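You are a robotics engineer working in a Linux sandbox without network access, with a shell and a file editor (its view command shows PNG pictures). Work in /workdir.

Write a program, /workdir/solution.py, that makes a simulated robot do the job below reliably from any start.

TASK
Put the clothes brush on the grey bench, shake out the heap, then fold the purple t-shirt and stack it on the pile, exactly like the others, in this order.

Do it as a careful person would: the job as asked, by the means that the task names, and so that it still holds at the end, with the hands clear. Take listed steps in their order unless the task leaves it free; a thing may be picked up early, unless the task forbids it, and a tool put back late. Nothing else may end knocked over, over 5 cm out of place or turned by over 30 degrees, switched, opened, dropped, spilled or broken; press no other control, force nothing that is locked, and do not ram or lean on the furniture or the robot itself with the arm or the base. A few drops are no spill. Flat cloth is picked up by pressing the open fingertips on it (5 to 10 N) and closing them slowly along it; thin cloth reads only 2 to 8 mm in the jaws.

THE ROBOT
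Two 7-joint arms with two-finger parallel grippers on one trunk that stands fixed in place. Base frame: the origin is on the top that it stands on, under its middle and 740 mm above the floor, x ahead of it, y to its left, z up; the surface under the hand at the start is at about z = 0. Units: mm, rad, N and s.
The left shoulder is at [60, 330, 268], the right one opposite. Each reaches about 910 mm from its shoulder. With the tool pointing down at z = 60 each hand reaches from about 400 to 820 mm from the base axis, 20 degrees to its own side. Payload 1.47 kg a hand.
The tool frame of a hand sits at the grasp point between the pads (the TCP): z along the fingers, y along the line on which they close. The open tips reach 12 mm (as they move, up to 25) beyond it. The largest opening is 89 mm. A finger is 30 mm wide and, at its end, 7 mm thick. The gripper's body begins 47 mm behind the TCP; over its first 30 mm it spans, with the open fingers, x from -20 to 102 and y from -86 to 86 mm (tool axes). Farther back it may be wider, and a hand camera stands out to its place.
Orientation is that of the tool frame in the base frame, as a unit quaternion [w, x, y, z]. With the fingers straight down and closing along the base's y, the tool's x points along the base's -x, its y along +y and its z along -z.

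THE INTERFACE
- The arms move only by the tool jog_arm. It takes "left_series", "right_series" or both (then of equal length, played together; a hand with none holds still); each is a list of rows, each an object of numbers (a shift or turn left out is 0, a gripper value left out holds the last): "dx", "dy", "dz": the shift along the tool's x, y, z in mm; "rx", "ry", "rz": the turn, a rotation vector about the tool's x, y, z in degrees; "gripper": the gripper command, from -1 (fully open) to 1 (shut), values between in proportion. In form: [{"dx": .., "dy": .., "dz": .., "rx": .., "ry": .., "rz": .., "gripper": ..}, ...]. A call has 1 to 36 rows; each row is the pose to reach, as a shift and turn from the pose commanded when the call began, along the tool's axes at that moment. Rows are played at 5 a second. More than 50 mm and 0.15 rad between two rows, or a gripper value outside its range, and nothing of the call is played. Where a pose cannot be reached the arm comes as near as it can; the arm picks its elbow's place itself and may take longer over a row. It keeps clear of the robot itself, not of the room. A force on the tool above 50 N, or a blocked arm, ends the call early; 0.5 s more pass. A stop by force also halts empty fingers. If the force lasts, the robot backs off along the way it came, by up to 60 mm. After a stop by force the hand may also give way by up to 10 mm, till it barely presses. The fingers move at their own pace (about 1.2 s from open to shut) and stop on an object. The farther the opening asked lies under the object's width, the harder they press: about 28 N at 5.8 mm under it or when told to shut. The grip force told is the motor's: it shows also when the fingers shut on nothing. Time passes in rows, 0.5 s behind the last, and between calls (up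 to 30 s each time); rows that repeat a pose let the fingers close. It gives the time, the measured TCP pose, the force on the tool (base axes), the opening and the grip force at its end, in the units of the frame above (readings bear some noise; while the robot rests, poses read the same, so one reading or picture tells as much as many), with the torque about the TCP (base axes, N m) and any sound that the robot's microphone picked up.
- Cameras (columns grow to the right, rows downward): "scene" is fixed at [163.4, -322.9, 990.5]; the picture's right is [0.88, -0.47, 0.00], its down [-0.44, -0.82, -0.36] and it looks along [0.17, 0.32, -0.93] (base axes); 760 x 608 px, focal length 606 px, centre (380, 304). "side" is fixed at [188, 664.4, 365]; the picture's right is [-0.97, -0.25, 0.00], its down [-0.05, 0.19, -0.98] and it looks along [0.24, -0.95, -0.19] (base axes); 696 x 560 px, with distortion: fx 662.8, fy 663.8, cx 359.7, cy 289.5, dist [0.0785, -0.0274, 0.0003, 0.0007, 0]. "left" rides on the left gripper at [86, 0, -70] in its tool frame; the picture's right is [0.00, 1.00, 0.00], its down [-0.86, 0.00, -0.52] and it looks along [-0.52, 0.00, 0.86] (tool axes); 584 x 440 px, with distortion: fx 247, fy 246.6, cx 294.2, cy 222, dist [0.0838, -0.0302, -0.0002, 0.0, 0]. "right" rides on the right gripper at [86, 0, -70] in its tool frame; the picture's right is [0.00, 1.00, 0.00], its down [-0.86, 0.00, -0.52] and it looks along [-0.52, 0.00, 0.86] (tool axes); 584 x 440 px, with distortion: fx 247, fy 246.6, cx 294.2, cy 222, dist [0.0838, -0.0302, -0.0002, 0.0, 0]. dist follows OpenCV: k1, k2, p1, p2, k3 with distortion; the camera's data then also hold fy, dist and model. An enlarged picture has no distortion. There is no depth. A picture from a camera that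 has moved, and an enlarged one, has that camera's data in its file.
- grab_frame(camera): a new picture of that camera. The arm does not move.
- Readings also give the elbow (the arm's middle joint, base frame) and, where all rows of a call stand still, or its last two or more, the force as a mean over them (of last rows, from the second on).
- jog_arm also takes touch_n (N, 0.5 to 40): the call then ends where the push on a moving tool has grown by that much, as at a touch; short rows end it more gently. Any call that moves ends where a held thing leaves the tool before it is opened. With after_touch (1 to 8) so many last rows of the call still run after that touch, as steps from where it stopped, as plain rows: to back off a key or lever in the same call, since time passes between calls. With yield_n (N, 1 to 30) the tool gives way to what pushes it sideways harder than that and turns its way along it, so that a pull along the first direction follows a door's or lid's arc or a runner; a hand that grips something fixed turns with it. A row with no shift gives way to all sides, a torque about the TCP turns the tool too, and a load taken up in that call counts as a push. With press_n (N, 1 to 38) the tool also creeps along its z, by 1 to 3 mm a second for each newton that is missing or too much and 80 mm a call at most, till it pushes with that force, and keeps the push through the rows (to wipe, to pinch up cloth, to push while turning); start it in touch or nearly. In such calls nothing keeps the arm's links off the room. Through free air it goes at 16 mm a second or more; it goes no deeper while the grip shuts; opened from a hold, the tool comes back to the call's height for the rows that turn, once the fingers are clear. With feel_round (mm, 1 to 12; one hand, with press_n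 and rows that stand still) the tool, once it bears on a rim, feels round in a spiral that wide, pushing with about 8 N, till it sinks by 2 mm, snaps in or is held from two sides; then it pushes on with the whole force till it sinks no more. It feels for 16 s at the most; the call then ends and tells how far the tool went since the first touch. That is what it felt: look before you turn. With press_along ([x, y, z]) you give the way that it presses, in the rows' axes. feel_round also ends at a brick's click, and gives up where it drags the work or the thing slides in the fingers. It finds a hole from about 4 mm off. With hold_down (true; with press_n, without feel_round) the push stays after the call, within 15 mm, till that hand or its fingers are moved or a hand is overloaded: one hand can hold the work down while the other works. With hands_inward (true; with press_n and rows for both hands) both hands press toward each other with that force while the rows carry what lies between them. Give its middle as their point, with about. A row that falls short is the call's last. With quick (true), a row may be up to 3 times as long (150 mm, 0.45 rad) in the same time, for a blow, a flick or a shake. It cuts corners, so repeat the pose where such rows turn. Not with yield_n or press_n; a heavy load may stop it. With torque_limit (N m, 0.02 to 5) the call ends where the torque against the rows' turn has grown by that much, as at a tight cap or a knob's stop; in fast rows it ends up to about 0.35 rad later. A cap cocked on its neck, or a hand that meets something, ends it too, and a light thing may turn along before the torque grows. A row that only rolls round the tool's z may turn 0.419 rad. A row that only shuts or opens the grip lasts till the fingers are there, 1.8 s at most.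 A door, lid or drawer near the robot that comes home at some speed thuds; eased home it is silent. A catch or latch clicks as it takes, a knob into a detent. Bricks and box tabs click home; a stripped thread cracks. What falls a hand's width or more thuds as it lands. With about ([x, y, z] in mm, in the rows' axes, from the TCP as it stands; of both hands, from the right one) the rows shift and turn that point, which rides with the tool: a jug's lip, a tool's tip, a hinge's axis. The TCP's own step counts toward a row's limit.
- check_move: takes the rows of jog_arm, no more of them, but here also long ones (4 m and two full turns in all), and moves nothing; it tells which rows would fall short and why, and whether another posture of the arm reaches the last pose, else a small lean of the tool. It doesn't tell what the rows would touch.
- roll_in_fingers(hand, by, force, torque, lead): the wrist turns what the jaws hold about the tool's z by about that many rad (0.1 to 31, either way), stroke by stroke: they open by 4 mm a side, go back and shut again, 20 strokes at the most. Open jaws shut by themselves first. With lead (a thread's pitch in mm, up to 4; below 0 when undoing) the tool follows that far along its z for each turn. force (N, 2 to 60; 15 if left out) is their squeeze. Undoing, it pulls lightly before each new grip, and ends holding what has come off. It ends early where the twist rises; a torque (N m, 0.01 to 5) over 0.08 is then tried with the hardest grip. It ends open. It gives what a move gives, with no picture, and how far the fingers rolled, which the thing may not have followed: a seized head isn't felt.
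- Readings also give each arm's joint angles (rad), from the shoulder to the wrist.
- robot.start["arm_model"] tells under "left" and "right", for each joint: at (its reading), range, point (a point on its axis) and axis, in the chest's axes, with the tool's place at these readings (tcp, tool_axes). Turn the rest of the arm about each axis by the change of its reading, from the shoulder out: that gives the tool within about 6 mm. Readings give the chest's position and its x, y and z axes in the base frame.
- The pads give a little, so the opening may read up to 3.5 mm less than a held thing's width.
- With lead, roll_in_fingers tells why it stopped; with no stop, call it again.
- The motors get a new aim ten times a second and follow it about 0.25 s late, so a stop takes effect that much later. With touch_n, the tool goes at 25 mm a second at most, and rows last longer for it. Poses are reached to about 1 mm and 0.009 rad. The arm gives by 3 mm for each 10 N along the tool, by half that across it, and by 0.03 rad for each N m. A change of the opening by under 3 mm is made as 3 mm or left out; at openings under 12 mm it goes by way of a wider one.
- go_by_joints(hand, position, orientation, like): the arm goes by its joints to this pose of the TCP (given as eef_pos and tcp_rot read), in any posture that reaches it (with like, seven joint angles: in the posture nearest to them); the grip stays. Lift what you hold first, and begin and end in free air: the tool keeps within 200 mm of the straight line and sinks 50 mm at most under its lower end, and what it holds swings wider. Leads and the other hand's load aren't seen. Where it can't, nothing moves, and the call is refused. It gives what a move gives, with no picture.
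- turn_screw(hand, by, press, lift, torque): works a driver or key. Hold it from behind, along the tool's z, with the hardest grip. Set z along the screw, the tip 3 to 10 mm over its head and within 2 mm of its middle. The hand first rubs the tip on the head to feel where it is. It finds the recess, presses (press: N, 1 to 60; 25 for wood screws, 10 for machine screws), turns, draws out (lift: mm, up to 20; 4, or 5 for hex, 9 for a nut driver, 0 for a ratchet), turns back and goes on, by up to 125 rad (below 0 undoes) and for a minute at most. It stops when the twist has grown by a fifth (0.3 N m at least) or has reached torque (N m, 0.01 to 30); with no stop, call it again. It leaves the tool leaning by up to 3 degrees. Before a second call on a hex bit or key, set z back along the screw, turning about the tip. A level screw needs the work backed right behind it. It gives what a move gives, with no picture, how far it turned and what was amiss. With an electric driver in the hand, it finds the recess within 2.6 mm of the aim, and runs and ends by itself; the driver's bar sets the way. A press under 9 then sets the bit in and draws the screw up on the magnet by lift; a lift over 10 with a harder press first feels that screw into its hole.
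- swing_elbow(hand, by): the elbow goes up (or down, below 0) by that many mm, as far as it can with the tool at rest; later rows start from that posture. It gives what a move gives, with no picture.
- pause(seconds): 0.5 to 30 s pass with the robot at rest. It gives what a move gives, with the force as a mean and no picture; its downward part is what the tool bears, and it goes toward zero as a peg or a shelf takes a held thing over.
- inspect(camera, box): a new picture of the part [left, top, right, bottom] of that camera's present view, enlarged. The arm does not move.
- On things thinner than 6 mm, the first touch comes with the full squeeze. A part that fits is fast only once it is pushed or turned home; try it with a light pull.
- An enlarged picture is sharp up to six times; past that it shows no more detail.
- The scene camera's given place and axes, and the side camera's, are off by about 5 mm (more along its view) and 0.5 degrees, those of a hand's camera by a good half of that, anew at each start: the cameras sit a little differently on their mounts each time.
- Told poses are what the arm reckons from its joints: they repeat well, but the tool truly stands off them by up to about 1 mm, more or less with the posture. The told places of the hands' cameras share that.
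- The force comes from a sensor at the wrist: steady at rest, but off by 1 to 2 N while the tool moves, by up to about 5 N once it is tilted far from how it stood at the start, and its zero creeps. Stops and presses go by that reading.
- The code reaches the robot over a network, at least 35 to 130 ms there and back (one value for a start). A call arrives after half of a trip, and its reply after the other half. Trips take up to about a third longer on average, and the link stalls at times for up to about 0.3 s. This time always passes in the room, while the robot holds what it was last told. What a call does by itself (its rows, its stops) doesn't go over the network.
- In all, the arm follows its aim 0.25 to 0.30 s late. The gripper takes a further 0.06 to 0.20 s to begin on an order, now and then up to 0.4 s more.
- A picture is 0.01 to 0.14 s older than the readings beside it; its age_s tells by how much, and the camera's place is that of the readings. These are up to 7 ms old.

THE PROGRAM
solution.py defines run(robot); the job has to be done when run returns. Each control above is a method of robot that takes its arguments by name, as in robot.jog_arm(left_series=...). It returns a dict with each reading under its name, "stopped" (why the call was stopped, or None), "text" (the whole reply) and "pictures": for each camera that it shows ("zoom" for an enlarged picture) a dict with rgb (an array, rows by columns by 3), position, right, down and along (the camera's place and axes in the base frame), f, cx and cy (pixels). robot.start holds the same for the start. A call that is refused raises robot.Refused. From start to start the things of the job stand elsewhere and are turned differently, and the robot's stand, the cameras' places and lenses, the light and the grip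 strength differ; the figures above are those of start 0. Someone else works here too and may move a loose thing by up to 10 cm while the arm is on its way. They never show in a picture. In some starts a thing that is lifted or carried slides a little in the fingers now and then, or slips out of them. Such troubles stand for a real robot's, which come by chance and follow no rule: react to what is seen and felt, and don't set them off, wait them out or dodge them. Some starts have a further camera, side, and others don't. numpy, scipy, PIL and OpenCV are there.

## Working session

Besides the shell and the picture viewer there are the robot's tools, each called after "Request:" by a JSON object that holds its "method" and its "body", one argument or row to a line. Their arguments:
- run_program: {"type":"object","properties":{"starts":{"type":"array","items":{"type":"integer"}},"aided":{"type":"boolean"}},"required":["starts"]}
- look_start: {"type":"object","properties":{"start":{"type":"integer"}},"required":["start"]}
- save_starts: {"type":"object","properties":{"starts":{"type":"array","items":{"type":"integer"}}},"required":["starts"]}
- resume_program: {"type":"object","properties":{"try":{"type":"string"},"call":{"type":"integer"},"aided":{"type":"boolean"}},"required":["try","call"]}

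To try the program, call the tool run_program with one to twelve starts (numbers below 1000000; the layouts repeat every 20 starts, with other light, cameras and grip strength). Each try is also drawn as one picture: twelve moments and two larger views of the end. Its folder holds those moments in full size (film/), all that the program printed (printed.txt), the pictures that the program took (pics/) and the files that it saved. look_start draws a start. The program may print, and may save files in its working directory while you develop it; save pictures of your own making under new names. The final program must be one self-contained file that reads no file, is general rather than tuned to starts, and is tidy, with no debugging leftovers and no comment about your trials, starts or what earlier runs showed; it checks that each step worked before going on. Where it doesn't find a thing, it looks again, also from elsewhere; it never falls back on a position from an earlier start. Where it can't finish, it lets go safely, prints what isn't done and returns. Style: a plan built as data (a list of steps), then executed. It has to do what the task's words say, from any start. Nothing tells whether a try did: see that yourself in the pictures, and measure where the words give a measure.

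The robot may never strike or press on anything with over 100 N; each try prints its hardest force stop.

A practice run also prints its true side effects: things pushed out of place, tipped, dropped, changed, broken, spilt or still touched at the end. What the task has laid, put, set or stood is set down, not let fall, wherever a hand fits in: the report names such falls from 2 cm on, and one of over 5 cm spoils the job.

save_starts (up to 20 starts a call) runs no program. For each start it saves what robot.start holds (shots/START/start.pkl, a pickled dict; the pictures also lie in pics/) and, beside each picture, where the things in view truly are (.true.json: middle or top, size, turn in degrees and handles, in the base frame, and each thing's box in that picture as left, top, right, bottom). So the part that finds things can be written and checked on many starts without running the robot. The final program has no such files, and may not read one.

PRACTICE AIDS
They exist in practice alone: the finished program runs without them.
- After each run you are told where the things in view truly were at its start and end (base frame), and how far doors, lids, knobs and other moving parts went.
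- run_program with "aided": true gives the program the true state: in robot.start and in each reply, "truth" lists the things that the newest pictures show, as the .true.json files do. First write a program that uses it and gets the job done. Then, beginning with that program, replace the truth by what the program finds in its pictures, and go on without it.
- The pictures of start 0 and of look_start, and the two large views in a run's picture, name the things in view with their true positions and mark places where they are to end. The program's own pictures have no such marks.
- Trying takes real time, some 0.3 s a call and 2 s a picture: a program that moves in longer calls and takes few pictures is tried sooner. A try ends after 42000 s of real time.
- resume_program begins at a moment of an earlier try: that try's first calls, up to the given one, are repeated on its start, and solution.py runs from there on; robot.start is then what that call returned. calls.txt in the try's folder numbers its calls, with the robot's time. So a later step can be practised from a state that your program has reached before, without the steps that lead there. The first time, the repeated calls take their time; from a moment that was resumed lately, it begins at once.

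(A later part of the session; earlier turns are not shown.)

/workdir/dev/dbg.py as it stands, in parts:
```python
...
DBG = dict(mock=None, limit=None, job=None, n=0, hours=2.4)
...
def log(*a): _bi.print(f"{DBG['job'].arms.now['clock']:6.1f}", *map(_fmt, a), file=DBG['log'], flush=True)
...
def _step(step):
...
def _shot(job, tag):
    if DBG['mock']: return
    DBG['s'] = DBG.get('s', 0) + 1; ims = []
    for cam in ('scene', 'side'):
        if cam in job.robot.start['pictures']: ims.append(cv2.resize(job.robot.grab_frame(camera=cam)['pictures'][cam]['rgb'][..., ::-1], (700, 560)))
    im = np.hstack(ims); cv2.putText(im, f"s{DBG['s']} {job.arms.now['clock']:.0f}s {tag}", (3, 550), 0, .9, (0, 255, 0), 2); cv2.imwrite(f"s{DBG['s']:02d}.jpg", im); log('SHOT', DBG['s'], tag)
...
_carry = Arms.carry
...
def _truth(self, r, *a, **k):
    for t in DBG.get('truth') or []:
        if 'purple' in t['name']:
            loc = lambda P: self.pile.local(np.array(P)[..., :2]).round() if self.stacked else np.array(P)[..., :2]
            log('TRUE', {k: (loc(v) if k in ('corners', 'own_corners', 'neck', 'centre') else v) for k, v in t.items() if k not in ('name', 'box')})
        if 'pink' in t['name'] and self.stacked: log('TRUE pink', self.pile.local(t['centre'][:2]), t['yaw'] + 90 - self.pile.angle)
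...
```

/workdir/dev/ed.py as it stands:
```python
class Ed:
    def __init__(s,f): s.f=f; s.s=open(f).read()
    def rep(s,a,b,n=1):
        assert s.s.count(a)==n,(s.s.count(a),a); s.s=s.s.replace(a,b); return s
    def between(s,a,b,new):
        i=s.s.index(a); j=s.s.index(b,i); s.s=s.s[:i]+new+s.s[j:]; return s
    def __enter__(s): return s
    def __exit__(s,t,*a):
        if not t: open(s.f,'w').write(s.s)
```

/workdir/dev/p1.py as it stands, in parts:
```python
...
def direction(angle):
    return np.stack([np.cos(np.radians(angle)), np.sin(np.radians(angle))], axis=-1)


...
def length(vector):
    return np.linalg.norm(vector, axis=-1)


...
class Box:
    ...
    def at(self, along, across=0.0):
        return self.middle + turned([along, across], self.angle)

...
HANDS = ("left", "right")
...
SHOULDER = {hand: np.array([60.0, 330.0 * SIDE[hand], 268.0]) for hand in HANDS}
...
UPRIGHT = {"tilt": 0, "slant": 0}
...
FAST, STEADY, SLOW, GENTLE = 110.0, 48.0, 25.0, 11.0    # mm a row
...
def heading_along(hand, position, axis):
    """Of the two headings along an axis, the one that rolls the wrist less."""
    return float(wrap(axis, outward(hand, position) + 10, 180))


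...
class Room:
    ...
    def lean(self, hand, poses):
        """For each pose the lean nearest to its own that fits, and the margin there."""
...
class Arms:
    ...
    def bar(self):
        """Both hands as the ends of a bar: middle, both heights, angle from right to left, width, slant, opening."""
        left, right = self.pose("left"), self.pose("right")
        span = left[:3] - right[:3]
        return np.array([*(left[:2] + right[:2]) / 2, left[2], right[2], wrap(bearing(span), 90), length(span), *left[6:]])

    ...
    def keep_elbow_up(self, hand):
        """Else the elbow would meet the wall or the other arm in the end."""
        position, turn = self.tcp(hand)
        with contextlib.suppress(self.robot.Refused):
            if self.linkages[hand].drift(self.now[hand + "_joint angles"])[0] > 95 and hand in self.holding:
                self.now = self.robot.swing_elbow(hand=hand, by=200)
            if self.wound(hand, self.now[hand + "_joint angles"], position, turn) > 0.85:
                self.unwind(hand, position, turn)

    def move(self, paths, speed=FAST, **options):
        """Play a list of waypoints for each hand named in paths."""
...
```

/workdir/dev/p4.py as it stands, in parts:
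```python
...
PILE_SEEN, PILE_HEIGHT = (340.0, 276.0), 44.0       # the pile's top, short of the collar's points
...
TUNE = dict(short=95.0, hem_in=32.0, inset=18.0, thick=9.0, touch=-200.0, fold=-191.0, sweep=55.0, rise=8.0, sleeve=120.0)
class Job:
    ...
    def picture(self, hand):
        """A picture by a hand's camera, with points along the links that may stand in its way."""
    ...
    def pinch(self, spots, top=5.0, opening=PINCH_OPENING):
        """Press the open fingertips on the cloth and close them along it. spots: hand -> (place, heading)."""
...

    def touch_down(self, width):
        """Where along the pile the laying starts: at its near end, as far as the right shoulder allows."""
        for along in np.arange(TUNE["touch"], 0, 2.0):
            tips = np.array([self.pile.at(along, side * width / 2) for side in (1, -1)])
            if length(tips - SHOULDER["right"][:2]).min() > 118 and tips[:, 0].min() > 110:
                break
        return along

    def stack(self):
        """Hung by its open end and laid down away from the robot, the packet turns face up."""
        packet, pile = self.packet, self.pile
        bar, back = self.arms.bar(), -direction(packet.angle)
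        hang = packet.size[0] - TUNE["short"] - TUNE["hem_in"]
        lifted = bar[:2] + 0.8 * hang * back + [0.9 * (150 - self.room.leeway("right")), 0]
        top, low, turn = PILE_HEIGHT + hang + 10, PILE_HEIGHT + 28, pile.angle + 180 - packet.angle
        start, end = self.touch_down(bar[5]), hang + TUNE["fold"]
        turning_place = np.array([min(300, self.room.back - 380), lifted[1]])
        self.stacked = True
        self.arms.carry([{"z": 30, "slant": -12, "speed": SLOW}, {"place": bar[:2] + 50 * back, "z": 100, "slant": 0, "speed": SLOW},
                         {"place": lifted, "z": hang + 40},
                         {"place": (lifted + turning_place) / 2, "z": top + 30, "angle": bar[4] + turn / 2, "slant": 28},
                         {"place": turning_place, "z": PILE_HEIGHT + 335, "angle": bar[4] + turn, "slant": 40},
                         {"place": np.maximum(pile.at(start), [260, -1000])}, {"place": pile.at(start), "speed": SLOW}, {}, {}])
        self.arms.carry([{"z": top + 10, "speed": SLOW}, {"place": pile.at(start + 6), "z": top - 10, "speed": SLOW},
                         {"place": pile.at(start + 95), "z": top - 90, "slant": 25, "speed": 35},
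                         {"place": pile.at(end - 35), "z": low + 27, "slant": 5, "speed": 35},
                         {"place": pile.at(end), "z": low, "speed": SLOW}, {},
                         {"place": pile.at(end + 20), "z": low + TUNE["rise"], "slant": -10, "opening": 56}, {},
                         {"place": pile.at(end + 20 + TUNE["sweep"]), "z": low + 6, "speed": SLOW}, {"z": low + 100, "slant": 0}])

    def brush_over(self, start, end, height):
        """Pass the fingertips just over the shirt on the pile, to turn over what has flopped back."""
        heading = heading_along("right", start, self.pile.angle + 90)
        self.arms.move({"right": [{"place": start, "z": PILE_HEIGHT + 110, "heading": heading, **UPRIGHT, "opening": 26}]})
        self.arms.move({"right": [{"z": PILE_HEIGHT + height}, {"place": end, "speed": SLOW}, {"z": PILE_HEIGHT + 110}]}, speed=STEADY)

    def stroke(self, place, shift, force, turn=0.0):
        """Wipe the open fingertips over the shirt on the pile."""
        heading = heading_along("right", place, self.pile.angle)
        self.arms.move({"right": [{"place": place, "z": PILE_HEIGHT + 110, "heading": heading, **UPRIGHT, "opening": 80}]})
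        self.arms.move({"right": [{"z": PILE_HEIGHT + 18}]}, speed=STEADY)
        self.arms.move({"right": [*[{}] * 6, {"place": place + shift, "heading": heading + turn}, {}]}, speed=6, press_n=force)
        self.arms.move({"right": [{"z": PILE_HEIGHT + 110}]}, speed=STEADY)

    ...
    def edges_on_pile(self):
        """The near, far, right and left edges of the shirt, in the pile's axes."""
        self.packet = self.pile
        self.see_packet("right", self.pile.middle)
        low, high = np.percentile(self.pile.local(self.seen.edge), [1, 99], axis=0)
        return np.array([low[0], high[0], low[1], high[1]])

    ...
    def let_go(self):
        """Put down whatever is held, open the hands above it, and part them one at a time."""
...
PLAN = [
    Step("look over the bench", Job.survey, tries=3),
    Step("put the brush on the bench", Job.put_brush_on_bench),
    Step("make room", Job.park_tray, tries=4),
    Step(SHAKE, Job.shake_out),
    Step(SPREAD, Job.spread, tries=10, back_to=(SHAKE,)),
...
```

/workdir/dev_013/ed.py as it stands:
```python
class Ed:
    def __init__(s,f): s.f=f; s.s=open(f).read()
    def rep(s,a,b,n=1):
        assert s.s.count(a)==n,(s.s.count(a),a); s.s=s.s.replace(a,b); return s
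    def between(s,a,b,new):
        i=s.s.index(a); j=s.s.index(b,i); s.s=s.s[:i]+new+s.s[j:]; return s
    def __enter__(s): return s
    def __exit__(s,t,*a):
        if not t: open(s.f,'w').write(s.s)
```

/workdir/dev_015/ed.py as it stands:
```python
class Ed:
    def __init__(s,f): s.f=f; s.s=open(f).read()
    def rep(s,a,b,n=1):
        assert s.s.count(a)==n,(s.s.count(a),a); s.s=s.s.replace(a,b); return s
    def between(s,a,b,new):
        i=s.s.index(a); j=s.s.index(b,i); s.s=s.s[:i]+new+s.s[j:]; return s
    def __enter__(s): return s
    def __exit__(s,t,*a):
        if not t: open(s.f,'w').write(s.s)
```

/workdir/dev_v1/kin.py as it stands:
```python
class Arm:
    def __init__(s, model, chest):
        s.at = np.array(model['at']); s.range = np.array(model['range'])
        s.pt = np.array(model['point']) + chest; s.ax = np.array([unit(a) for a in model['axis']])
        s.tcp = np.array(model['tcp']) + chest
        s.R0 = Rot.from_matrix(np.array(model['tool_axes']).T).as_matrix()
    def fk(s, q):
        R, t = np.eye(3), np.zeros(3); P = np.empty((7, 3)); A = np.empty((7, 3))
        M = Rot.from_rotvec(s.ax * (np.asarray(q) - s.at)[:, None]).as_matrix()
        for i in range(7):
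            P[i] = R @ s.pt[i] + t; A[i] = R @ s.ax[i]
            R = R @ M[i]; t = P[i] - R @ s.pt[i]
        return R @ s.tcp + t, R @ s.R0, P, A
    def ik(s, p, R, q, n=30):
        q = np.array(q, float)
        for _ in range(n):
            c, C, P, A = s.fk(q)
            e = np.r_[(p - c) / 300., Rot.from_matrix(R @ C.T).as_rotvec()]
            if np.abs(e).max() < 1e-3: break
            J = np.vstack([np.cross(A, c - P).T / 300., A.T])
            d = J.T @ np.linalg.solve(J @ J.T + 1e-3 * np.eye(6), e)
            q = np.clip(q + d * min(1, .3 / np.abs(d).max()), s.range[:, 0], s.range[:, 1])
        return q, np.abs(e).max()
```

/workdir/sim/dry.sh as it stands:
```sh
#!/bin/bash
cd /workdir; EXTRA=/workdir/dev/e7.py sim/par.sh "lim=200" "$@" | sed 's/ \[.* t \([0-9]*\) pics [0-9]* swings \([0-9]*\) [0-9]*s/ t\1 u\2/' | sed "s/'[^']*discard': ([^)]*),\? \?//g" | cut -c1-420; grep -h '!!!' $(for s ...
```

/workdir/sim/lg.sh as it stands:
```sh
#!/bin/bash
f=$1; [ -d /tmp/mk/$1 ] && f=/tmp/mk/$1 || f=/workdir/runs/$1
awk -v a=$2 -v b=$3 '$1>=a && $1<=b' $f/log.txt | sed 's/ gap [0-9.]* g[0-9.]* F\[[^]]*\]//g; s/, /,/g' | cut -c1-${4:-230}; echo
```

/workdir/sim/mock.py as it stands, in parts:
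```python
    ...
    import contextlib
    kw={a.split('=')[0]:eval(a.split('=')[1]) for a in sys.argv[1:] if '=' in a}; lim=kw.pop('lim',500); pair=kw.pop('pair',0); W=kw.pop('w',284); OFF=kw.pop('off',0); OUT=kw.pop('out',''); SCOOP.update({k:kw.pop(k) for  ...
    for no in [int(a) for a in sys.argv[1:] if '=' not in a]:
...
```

```bash
cd /workdir; sed -i "s/SCOOP/TUNE/g; s/4:'fold the hem over',5:'stack the shirt on the pile'/4:'take the hem',5:'take the folded shirt',6:'square it up'/" sim/mock.py; sed -n 215,262p sim/mock.py | cut -c1-330; time sim/dry.sh 0 1 2 3 4 5 6 7 8 9 10 11 12 13 14 15 16 17 18 19 2>&1 | cut -c1-300; grep -h "< touch_down" /tmp/mk/{0..19}/log.txt | awk '{printf "%s ", $4}'
```

```text
        if s.moved and s.awake>0 and s.fine: s.film3.append(s.draw3())
        if s.moved and s.awake>0: s.film.append(s.draw()); s.moved=False
    def judge(s):
        q=s.pile.box.local(s.c.X[:,:2]); lo,hi=q.min(0),q.max(0); off=np.r_[lo+[186,143],hi-[186,143]]
        neck=np.argmin(length(s.c.U-[0,10])); near=length(q-q[neck])<14
        chest=np.argmin(length(s.c.U-[0,150])); K['normals'](s.c.n,len(s.c.T),s.c.X,s.c.T,s.c.N)
        ok=np.abs(off).max()<25 and np.abs(hi-lo-[372,286]).max()<25 and s.c.X[neck,2]>s.c.X[near,2].max()-3 and s.c.N[chest,2]<-.5 and q[neck,0]>100 and abs(q[neck,1])<30
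        return f'{"OK  " if ok else "FAIL"} edges {off.round().astype(int).tolist()} neck {q[neck].round().tolist()} z {s.c.X[:,2].min():.0f}..{s.c.X[:,2].max():.0f} tray {length(s.tray.box.middle-s.tray0):.0f} awake {s.awake:.0f}s t {s.t:.0f} pics {s.npic} swings {s.swings}'
def cheat(job,m,pair):
    r=m.rnd; side=r.choice([1,-1]); P={'side':[(623,211*side),(66,190*side)],'diag':[(623,211*side),(170,-332*side)],'sleeves':[(170,332),(170,-332)]}[pair]
    P=(np.array(P,float)+r.randn(2,2)*6)[::-1]; w=length(P[0]-P[1]); y=sum(job.lane)/2
    job.arms.move({h:[dict(place=[265,y+SIDE[h]*(w/2-8)],z=600,heading=r.choice([0,45*SIDE[h]]),opening=0)] for h in HANDS})
    c=m.c; U=c.U[:,::-1]; e=(P[0]-P[1])/w; a=(U-P.mean(0))@e; b=(U-P.mean(0))@turned(e,90); f=r.choice([1,-1])
    c.X[:,0]=265+f*12*np.tanh(b/12); c.X[:,1]=y+a*(w-16)/w; c.X[:,2]=600-np.maximum(np.abs(b)-6,0); c.V[:]=0
    for h,p in zip(HANDS,P):
        ids=np.nonzero(length(U-p)<20)[0]; m.att[h]=(ids,m.R[h].inv().apply(c.X[ids,:3]-m.tip(h))*[1,0,1],np.sign(r.randn(len(ids)))*0,60); m.g[h]=m.stop[h]=4; job.arms.holding.add(h)
    m.still=0; job.arms.now=m.pause(.5); job.stretch(w-60); job.lay_toward() if pair=='side' else job.lay_away(np.abs((PATTERN-P[0])@turned(e,90)).max())
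def cheat_strip(job,m,w=284,off=0):
    from lab import fold
    fn=f'/tmp/cs_{m.cc}_{w}_{off}.npy'; c=m.c
    if not os.path.exists(fn):
        q=Cloth(c=m.cc); X=q.X; X[:,2]=40; fold(X,0,w/2-12+off,1,33); fold(X,0,-w/2+20+off,-1,25); X[:,2]=X[:,2].max()+2-X[:,2]; X[:,1]*=-1
        for _ in range(110): q.advance(20)
        np.save(fn,X)
    X=np.load(fn); X[:,0]+=np.clip(job.room.back-455,180,265)-12-X[:,0].min(); X[:,1]+=job.hem_y-X[:,1].min(); c.X[:]=X; c.V[:]=0; m.still=0; job.arms.now=m.pause(.3)
    job.seen=job.see_shirt(z=8); job.strip=job.seen.folded(90); log('STRIP',job.strip)
exec(compile(open('/workdir/dev/dbg.py').read(),'/workdir/dev/dbg.py','exec'))
if os.environ.get('EXTRA'): exec(compile(open(os.environ['EXTRA']).read(),os.environ['EXTRA'],'exec'))
if __name__=='__main__':
    import contextlib
    kw={a.split('=')[0]:eval(a.split('=')[1]) for a in sys.argv[1:] if '=' in a}; lim=kw.pop('lim',500); pair=kw.pop('pair',0); W=kw.pop('w',284); OFF=kw.pop('off',0); OUT=kw.pop('out',''); TUNE.update({k:kw.pop(k) for k in list(kw) if k in TUNE}); DBG['until']={0:None,1:'fold the first side',2:'fold the second side',3:'shake ou
    for no in [int(a) for a in sys.argv[1:] if '=' not in a]:
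        d=f'/tmp/mk/{no}{OUT}'; os.system(f'rm -rf {d}; mkdir -p {d}'); os.chdir(d); t0=time.time(); m=Mock(no,**kw); DBG.update(mock=m,limit=lambda:m.awake>lim)
        if pair==4:
            PLAN[3].action=lambda job:cheat_strip(job,m,W,OFF)
            for k in (4,5,6): PLAN[k].action=lambda job:None
            PLAN[7].tries=1
        elif pair:
            def once(job):
                DBG['job']=job; m.tag='cheat'; PLAN[3].action=real; cheat(job,m,['','side','diag','sleeves'][pair])
            real=PLAN[3].action; PLAN[3].action=once
        with contextlib.redirect_stdout(open('printed.txt','w')):
            try: run(m)
            except BaseException: print(traceback.format_exc())
        pickle.dump(m.film,open('film.pkl','wb')); pickle.dump(m.film3,open('film3.pkl','wb')); np.save('X.npy',m.c.X); cv2.imwrite('end.png',m.draw(2.))
        print(no,[l.split('Box')[1].split('), ')[0].split('(')[-1] for l in open('log.txt') if 'STRIP' in l or ('check_shape' in l and '(90, 90)' not in l and '(70, 45)' not in l)],m.judge(),f'{time.time()-t0:.0f}s',m.warned); print(''.join('    '+l for l in open('printed.txt') if not l.startswith('done')),end='',flush=True)
0 t400 u36 {'stray R@stack': (-2, 251)}
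1 t385 u32 {'stray R@stack': (-3, 239)}
2 t387 u30 {}
3 t412 u44 {'stray L@hem': (-5, 211)}
4 t365 u31 {}
5 t372 u33 {}
6 t399 u33 {'stray L@hem': (-5, 202)}
7 t393 u34 {}
8 t347 u21 {}
9 t378 u34 {}
10 t383 u30 {}
11 t365 u30 {}
12 t416 u40 {'stray L@hem': (-19, 208), 'base L@stack': (-10, 268)}
13 t389 u29 {}
14 t400 u35 {}
15 t419 u30 {}
16 t360 u27 {}
17 t380 u27 {}
18 t391 u30 {}
19 t399 u33 {'stray L@hem': (-19, 199), 'ARM-low L@stack': (-87, 258)}
 336.3 !!!!! draw (-120, 0) Trouble('the place to pinch is out of reach')
 323.0 !!!!! draw (-120, 0) Trouble('the place to pinch is out of reach')
 316.4 !!!!! draw (-120, 0) Trouble('the place to pinch is out of reach')
 329.1 !!!!! draw (-120, 0) Trouble('the place to pinch is out of reach')
-200.0 -200.0 -200.0 -162.0 -200.0 -200.0 -160.0 -184.0 -200.0 -200.0 -200.0 -194.0 -200.0 -182.0 -200.0 -172.0 -188.0 -200.0 -200.0 -200.0 
real	2m27.799s
user	4m46.846s
sys	0m4.343s
```

```bash
cd /workdir; sim/lg.sh 12 245 276 260; echo; sim/lg.sh 19 236 268 260
```

```text
 245.3   jog 3 {}  | l [481,170,2,0,0] e[193,303,533] q[0.1,0.3,0.2,0.1,0.3] | r [234,170,2,0,0] e[152,-152,488] q[1.0,0.6,0.2,-0.2,1.4]
 248.5   jog 6 {press_n: 6}  | l [481,170,0,0,0] e[196,302,532] q[0.1,0.3,0.2,0.1,0.3] | r [234,170,0,0,0] e[153,-151,487] q[1.0,0.6,0.2,-0.2,1.4]
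 252.1   jog 15 {touch_n: 22}  | l [481,133,12,0,0] e[200,324,531] q[-0.1,0.3,0.5,0.5,-0.2] | r [233,133,12,0,0] e[151,-133,472] q[1.1,0.6,0.2,-0.2,1.4]
 252.1 > touch_down (248.0) 
 252.1 < touch_down -200.0
 256.1   jog 17 {}  | l [436,18,308,37,18] e[196,229,513] q[0.6,0.4,0.3,-0.2,1.4] | r [236,-128,308,36,-4] e[-26,-487,506] q[1.0,-0.8,-0.3,0.1,0.1]
 261.0   jog 16 {}  | l [267,-202,379,96,14] e[183,204,508] q[0.7,0.5,0.3,0.5,2.6] | r [293,-449,379,96,0] e[64,-402,557] q[1.0,-0.3,-1.0,-0.3,-1.7]
 263.0 UNWIND right (-0.2,-0.1,0.0,1.8,-0.2,2.2,-2.0)
 267.4   jog 19 {}  | l [119,-473,379,76,78] e[165,125,457] q[1.0,0.7,0.6,0.8,1.6] | r [144,-720,379,95,0] e[76,-362,564] q[-0.6,-0.1,-0.4,-0.6,-2.6]
 274.3   jog 31 {}  | l [436,-440,172,76,40] e[169,74,374] q[1.2,1.0,-0.2,0.2,2.4] | r [462,-686,172,95,0] e[162,-402,538] q[-0.5,0.3,-0.2,0.1,-2.4]


 237.8   jog 15 {touch_n: 22}  | l [519,133,12,0,0] e[223,332,517] q[-0.2,0.4,0.5,0.4,-0.1] | r [271,133,12,0,0] e[160,-130,464] q[1.1,0.7,0.2,-0.2,1.4]
 237.8 > touch_down (248.0) 
 237.8 < touch_down -200.0
 241.8   jog 17 {}  | l [458,13,313,34,15] e[224,198,479] q[0.6,0.6,0.2,-0.2,1.3] | r [251,-124,313,33,-4] e[-27,-472,515] q[0.9,-0.8,-0.3,0.2,0.1]
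 243.8 UNWIND right (0.4,-0.7,0.0,2.4,0.4,1.5,-0.2)
 247.6   jog 16 {}  | l [298,-258,379,78,39] e[180,189,501] q[0.8,0.5,0.2,0.5,2.2] | r [246,-501,379,78,0] e[43,-382,561] q[0.5,-0.2,-0.8,-0.3,-1.7]
 249.6 UNWIND right (-0.5,-0.2,0.0,1.8,-0.2,2.2,-1.9)
 252.7   jog 12 {}  | l [181,-396,379,78,56] e[161,152,484] q[1.0,0.6,0.4,0.6,2.0] | r [129,-639,379,78,0] e[55,-340,566] q[-0.7,-0.2,-0.2,-0.5,-2.4]
 259.5   jog 31 {}  | l [493,-462,172,78,62] e[199,73,325] q[1.1,1.2,-0.0,0.0,2.4] | r [442,-705,172,78,0] e[154,-408,540] q[-0.6,0.2,-0.2,0.0,-2.2]
 262.6   jog 12 {quick: True}  | l [378,414,285,56,0] e[-48,416,532] q[0.5,-0.6,-0.5,-0.3,1.0]
 264.6 UNWIND left (-0.3,-0.5,0.0,2.3,-0.0,1.4,0.7)
 265.8   jog 3 {quick: True}  | l [270,590,310,51,0] e[-47,306,545] q[-0.4,-0.5,-0.4,-0.2,0.2]
 267.8 UNWIND left (-0.9,-0.5,0.0,2.2,-0.0,1.4,0.0)
 267.8 > brush_over ([321.6,-552.6],[536.7,-598.3],19) 
```

```bash
cd /workdir; sim/lg.sh 12 186 216 260; echo; sim/lg.sh 3 203 216 260
```

```text
 186.0   jog 7 {quick: True}  | l [469,-251,135,0,2] e[228,122,399] q[0.8,1.0,0.6,-0.7,1.3]
 187.3   jog 3 {}  | l [469,-251,12,0,0] e[240,106,346] q[0.8,1.2,0.5,-0.8,1.3]
 190.4   jog 6 {press_n: 6}  | l [469,-251,0,0,0] e[240,104,340] q[0.8,1.2,0.5,-0.8,1.3]
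 193.0   jog 10 {touch_n: 22}  | l [469,-227,5,0,0] e[244,114,357] q[0.8,1.1,0.5,-0.8,1.3]
 194.5   jog 4 {}  | l [469,-227,22,0,0] e[292,191,392] q[0.4,1.0,0.7,-0.6,1.2]
 194.5 > scoop ({right: [245.5,-222.5]},90.0,58.0,7,9) 
 195.9   jog 4 {quick: True}  | r [246,-251,135,0,0] e[-88,-283,522] q[-0.2,-0.7,0.4,0.4,-0.1]
 197.9 UNWIND right (0.2,-0.7,0.0,2.8,0.2,1.3,0.1)
 199.2   jog 3 {}  | r [246,-251,13,0,0] e[32,-337,564] q[0.2,-0.3,-0.0,0.2,0.0]
 202.3   jog 6 {press_n: 6}  | r [246,-251,0,0,0] e[52,-333,566] q[0.3,-0.2,-0.0,0.3,-0.0]
 204.9   jog 10 {touch_n: 22}  | r [246,-227,5,0,0] e[52,-333,566] q[0.3,-0.2,0.0,0.4,-0.0]
 206.4   jog 4 {}  | r [245,-227,22,0,-4] e[2,-327,560] q[0.3,-0.4,0.4,-0.0,0.7]
 208.0   jog 5 {}  | l [469,-281,110,0,0] e[286,193,404] q[0.4,1.0,0.8,-0.6,1.2] | r [245,-281,110,0,0] e[-105,-366,513] q[0.3,-0.8,0.4,-0.1,0.6]
 210.0 UNWIND left (0.9,0.8,0.0,1.3,0.3,0.8,0.7)
 212.0 UNWIND right (0.6,-0.7,0.0,2.9,-0.3,1.2,0.8)
 213.3   jog 3 {}  | l [470,-331,145,0,2] e[211,113,405] q[1.0,0.9,-0.0,0.3,0.8] | r [245,-331,145,0,0] e[-114,-443,482] q[0.6,-1.0,-0.1,-0.4,0.6]
 215.7   jog 9 {}  | l [470,15,145,0,0] e[144,251,543] q[0.8,0.2,-0.2,0.0,0.6] | r [245,15,145,0,0] e[50,-326,566] q[0.9,-0.2,0.2,0.0,1.0]


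 206.0   jog 6 {press_n: 6}  | r [246,-121,0,0,0] e[55,-311,565] q[0.5,-0.2,0.4,0.5,0.4]
 208.6   jog 10 {touch_n: 22}  | r [246,-97,5,0,0] e[61,-308,565] q[0.6,-0.1,0.4,0.6,0.3]
 209.8   jog 3 {}  | r [246,-97,22,0,0] e[73,-294,563] q[0.4,-0.1,0.6,-0.1,1.1]
 211.3   jog 4 {}  | l [469,-201,104,0,0] e[261,237,467] q[0.3,0.7,0.7,-0.3,1.0] | r [246,-201,104,0,0] e[-39,-347,548] q[0.4,-0.5,0.5,-0.1,0.8]
 213.3 UNWIND left (0.8,0.6,0.0,1.6,0.4,0.7,0.6)
 215.3 UNWIND right (0.9,-0.5,0.0,2.8,-0.3,1.1,1.0)
```

```bash
cd /workdir/dev; cat > /tmp/e.py <<'EOF'
from ed import Ed
with Ed('p1.py') as e:
    e.rep("""[0] > 95 and hand in self.holding:""", """[0] > 85 and hand in self.holding:""")
    e.rep("""position, turn) > 0.85:""", """position, turn) > (1.3 if len(self.holding) == 2 else 0.85):""")
with Ed('p4.py') as e:
    e.between("    def touch_down(self, width):", "    def stack(self):", '''    def touch_down(self, width, z):
        """Where along the pile the laying starts: at its near end, as far as the right shoulder allows."""
        for along in np.arange(TUNE["touch"], -130, 2.0):
            tips = np.array([self.pile.at(along, side * width / 2) for side in (1, -1)])
            margin = self.room.lean("left", [*tips[0], z, self.pile.angle + 90, 0, 0, 40])[1][0]
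            if length(tips - SHOULDER["right"][:2]).min() > 118 and tips[:, 0].min() > 110 and margin >= 0:
                break
        return along

''')
    e.rep("self.touch_down(bar[5])", "self.touch_down(bar[5], top - 10)")
EOF
PYTHONPATH=. python3 /tmp/e.py; cd ..; time sim/dry.sh 0 1 2 3 4 5 6 7 8 9 10 11 12 13 14 15 16 17 18 19 2>&1 | cut -c1-300; grep -h "< touch_down" /tmp/mk/{0..19}/log.txt | awk '{printf "%s ", $4}'
```

```text
0 t401 u37 {'stray R@stack': (-2, 252)}
1 t385 u33 {}
2 t389 u31 {}
3 t398 u38 {}
4 t366 u31 {'ARM-rightwall R@stack': (-10, 244)}
5 t370 u32 {}
6 t390 u29 {}
7 t395 u37 {}
8 t347 u21 {}
9 t380 u34 {}
10 t382 u30 {}
11 t365 u30 {}
12 t409 u37 {'stray R@stack': (-21, 262)}
13 t390 u30 {}
14 t402 u36 {}
15 t420 u30 {}
16 t359 u27 {}
17 t383 u30 {}
18 t392 u30 {}
19 t401 u35 {'ARM-low L@stack': (-81, 262)}
 334.1 !!!!! draw (-120, 0) Trouble('the place to pinch is out of reach')
 324.6 !!!!! draw (-120, 0) Trouble('the place to pinch is out of reach')
 315.3 !!!!! draw (-120, 0) Trouble('the place to pinch is out of reach')
 331.7 !!!!! draw (-120, 0) Trouble('the place to pinch is out of reach')
-200.0 -200.0 -200.0 -162.0 -200.0 -200.0 -160.0 -184.0 -200.0 -200.0 -200.0 -194.0 -172.0 -182.0 -200.0 -172.0 -188.0 -200.0 -200.0 -200.0 
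real	2m26.229s
user	4m45.113s
sys	0m4.345s
```

```bash
cd /workdir/dev; cat > /tmp/e.py <<'EOF'
from ed import Ed
with Ed('p1.py') as e:
    e.rep("""(1.3 if len(self.holding) == 2 else 0.85):""", """(1.3 if hand == "left" and len(self.holding) == 2 else 0.85):""")
EOF
PYTHONPATH=. python3 /tmp/e.py; grep -n "def keep_elbow_up" -A9 p1.py; cd ..; sim/dry.sh 0 4 9 12 16 19 2>&1 | cut -c1-300; sim/lg.sh 12 250 280 260
```

```text
274:    def keep_elbow_up(self, hand):
275-        """Else the elbow would meet the wall or the other arm in the end."""
276-        position, turn = self.tcp(hand)
277-        with contextlib.suppress(self.robot.Refused):
278-            if self.linkages[hand].drift(self.now[hand + "_joint angles"])[0] > 85 and hand in self.holding:
279-                self.now = self.robot.swing_elbow(hand=hand, by=200)
280-            if self.wound(hand, self.now[hand + "_joint angles"], position, turn) > (1.3 if hand == "left" and len(self.holding) == 2 else 0.85):
281-                self.unwind(hand, position, turn)
282-
283-    def move(self, paths, speed=FAST, **options):
0 t401 u37 {'stray R@stack': (-2, 252)}
4 t365 u31 {}
9 t378 u34 {}
12 t412 u39 {}
16 t360 u27 {}
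19 t402 u36 {'ARM-low L@stack': (-81, 261)}
 251.3   jog 6 {press_n: 6}  | l [481,170,0,0,0] e[205,333,528] q[-0.2,0.4,0.5,-0.2,0.4] | r [234,170,0,0,0] e[153,-151,487] q[1.0,0.6,0.2,-0.2,1.4]
 254.9   jog 15 {touch_n: 22}  | l [481,133,12,0,0] e[211,367,522] q[-0.5,0.4,0.8,0.2,0.1] | r [233,133,12,0,0] e[151,-133,472] q[1.1,0.6,0.2,-0.2,1.4]
 254.9 > touch_down (248.0,279.0) 
 254.9 < touch_down -172.0
 259.0   jog 17 {}  | l [436,18,308,37,18] e[211,243,509] q[0.4,0.5,0.6,-0.3,1.5] | r [236,-128,308,36,-4] e[-26,-487,506] q[1.0,-0.8,-0.3,0.1,0.1]
 263.8   jog 16 {}  | l [267,-202,379,96,14] e[198,216,505] q[0.5,0.5,0.6,0.4,2.7] | r [293,-448,379,96,0] e[64,-402,557] q[1.0,-0.3,-1.0,-0.3,-1.7]
 265.8 UNWIND right (-0.2,-0.1,0.0,1.8,-0.2,2.2,-2.0)
 270.1   jog 18 {}  | l [146,-470,379,78,78] e[197,133,445] q[0.8,0.8,0.9,0.6,1.7] | r [172,-717,379,96,0] e[88,-367,562] q[-0.6,-0.0,-0.3,-0.6,-2.6]
 276.7   jog 30 {}  | l [436,-440,172,78,40] e[183,81,375] q[1.1,1.0,0.0,-0.0,2.5] | r [462,-686,172,96,0] e[161,-402,538] q[-0.5,0.3,-0.2,0.1,-2.4]
 279.2   jog 9 {quick: True}  | l [389,313,273,58,0] e[-26,413,541] q[0.6,-0.6,-0.4,-0.2,1.3]
```

```bash
cd /workdir/dev; cat > /tmp/e.py <<'EOF'
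from ed import Ed
with Ed('dbg.py') as e:
    e.between("def _carry2(", "Arms.carry = _carry2", '''def _peek(tag):
    job = DBG['job']; _shot(job, tag)
    if not DBG['mock']: [job.picture(h) for h in HANDS]; _truth(job, None)
def _carry2(self, path, **k):
    if not DBG.get('step', '').startswith('stack'): return _carry(self, path, **k)
    cut = [i for i, p in enumerate(path) if 'opening' in p]
    if cut: _carry(self, path[:cut[0] - 1]); _peek('laid'); path = path[cut[0]:]
    r = _carry(self, path, **k)
    if path[0].get('z') == 30: _peek('hang')
    return r
''')
EOF
PYTHONPATH=. python3 /tmp/e.py
cat > e11.py <<'EOF'

def _op(job, op, E):
    near, far, right, left = E; pile = job.pile; mid = (right + left) / 2; u, v = direction(pile.angle), direction(pile.angle + 90); log('OP', op)
    h = TUNE.get('h', 20)
    if op == 'centre': job.brush_over(pile.at(-70, mid), pile.at(200, mid), h)
    if op == 'sides':
        for side in (1, -1): job.brush_over(pile.at(-30, mid + 92 * side), pile.at(190, mid + 92 * side), h)
    if op == 'press_c': job.stroke(pile.at(far - 130, mid), 50 * u, 3)
    if op == 'press_n': job.stroke(pile.at(far - 60, mid), 40 * u, 3)
    if op == 'press_s':
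        for side in (1, -1): job.stroke(pile.at(far - 105, mid + 80 * side), 45 * u, 3)
    if op == 'back': job.stroke(pile.at(max(near + 60, -125), mid), -25 * u, 6)
    if op == 'push':
        side = 1 if mid > 0 else -1; edge = left if side > 0 else right; a, b = pile.at(-70, edge + 30 * side), pile.at(-70, edge - 8 * side)
        job.arms.move({'right': [dict(place=a, z=170, heading=heading_along('right', a, pile.angle), **UPRIGHT, opening=26)]})
        job.arms.move({'right': [dict(z=PILE_HEIGHT + 8), dict(place=b, speed=8), dict(place=a, speed=SLOW), dict(z=170)]}, speed=STEADY)
    if op == 'lift':
        p = pile.at(far - 115, mid); job.pinch({'right': (p, heading_along('right', p, pile.angle + 90))}, top=PILE_HEIGHT + 14, opening=36); z = PILE_HEIGHT + 22
        job.arms.move({'right': [dict(z=z + 40), dict(place=p + 45 * u), dict(z=z), {}, dict(opening=36), {}, dict(z=z + 90, speed=STEADY)]}, speed=14)
    if op == 'drag':
        p = pile.at(max(near + 45, -140), mid); job.pinch({'right': (p, heading_along('right', p, pile.angle))}, top=PILE_HEIGHT + 14, opening=36); z = PILE_HEIGHT + 20
        job.arms.move({'right': [dict(z=z), dict(place=p - math.copysign(20, mid) * v), {}, dict(opening=36), {}, dict(z=z + 90, speed=STEADY)]}, speed=12)
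def _square(job):
    E = job.edges_on_pile(); log('PACKET', job.packet)
    for op in TUNE['ops'].split():
        try: _op(job, op, E)
        except Trouble as t: log('!!!!! OP', op, repr(t)); job.let_go()
        E = job.edges_on_pile(); log('PACKET', job.packet)
PLAN[13].action = _square; _step(PLAN[13]); DBG['hours'] = 3.6
_A = dict(short=85.); _B = dict(short=105.); _C = dict(short=95., inset=28., thick=7.); _D = dict(short=95., inset=13., hem_in=38., sweep=30.)
_VAR = {0: dict(_A, ops='centre press_n back push lift'), 1: dict(_B, ops='sides press_s back drag press_c', h=18), 3: dict(_C, ops='centre press_c back push', h=17),
        4: dict(_D, ops='sides centre back press_n drag'), 5: dict(_A, ops='sides press_c back push', h=23), 6: dict(_B, ops='centre press_s back drag lift', h=23),
        8: dict(_C, ops='sides press_n back lift push', h=16), 10: dict(_D, ops='centre press_s back push', h=18), 11: dict(_B, ops='centre sides press_n back'),
        14: dict(_A, ops='press_c sides back drag'), 18: dict(_B, ops='sides centre press_c back push'), 19: dict(_C, ops='centre press_n back lift drag')}
for _k in range(20): _VAR.setdefault(_k, dict(ops='centre sides press_c press_n press_s back push lift drag'))
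EOF
cd ..; time EXTRA=/workdir/dev/e11.py sim/par.sh "lim=130 pair=4" 2 5 | cut -c1-400; grep -h "!!!\|edges_on_pile \[\|OP\|check_shape" /tmp/mk/2/log.txt /tmp/mk/5/log.txt | cut -c1-200
```

```text
2 ['619.2, 278.4', '618.6, 279.4', '329.2, 303.6'] FAIL edges [38, -21, 5, 104] neck [85.0, 147.0] z 1..85 tray 3 awake 110s t 344 pics 28 swings 24 50s {}
5 ['664.9, 279.8', '664.9, 279.5', '347.2, 305.5'] FAIL edges [3, -13, -45, 60] neck [49.0, 51.0] z 1..92 tray 2 awake 42s t 263 pics 27 swings 22 25s {}
  88.9 > check_shape (Shirt, Box([397.0, 154.1], (618.6, 279.4), 90.1), (675, 284.0), (40, 24), 18) 
  88.9 > check_shape (Shirt, Box([397.0, 154.1], (618.6, 279.4), 90.1), (675, 284.0), (70, 45), 60) 
 136.9 > check_shape (Shirt, Box([379.6, 90.1], (329.2, 303.6), 94.5), (372.0, 284.0), (25, 24), 15) 
 136.9 > check_shape (Shirt, Box([379.6, 90.1], (329.2, 303.6), 94.5), (372.0, 284.0), (90, 90), 90) 
 184.3 < edges_on_pile [-155.3, 125.4, -162.6, 203.1]
 184.3 OP centre
 195.1 < edges_on_pile [-143.3, 152.7, -172.9, 218.5]
 195.1 OP sides
 208.1 < edges_on_pile [-143.1, 155.0, -169.4, 218.2]
 208.1 OP press_c
 219.3 < edges_on_pile [-142.2, 160.7, -169.8, 222.1]
 219.3 OP press_n
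 230.2 < edges_on_pile [-141.7, 160.9, -169.8, 222.1]
 230.2 OP press_s
 249.7 < edges_on_pile [-141.0, 161.7, -169.8, 222.6]
 249.7 OP back
 260.4 < edges_on_pile [-141.2, 161.6, -170.3, 222.0]
 260.4 OP push
 271.7 < edges_on_pile [-142.1, 161.5, -170.3, 221.9]
 271.7 OP lift
 285.3 < edges_on_pile [-125.5, 189.4, -164.1, 237.4]
 285.3 OP drag
 299.3 < edges_on_pile [-131.9, 189.7, -162.2, 249.0]
  88.9 > check_shape (Shirt, Box([367.8, 476.2], (664.9, 279.5), 90.6), (675, 284.0), (40, 24), 18) 
 136.5 > check_shape (Shirt, Box([349.6, 110.2], (347.2, 305.5), 98.3), (372.0, 284.0), (25, 24), 15) 
 180.2 < edges_on_pile [-177.8, 137.7, -147.0, 196.5]
 180.2 OP sides
 193.2 < edges_on_pile [-177.8, 137.7, -147.0, 196.5]
 193.2 OP press_c
 204.2 < edges_on_pile [-177.8, 137.7, -147.0, 196.5]
 204.2 OP back
 214.7 < edges_on_pile [-177.9, 137.7, -146.9, 196.1]
 214.7 OP push
 223.2 < edges_on_pile [-177.0, 137.7, -147.0, 196.5]
real	0m50.678s
user	1m14.765s
sys	0m0.529s
```

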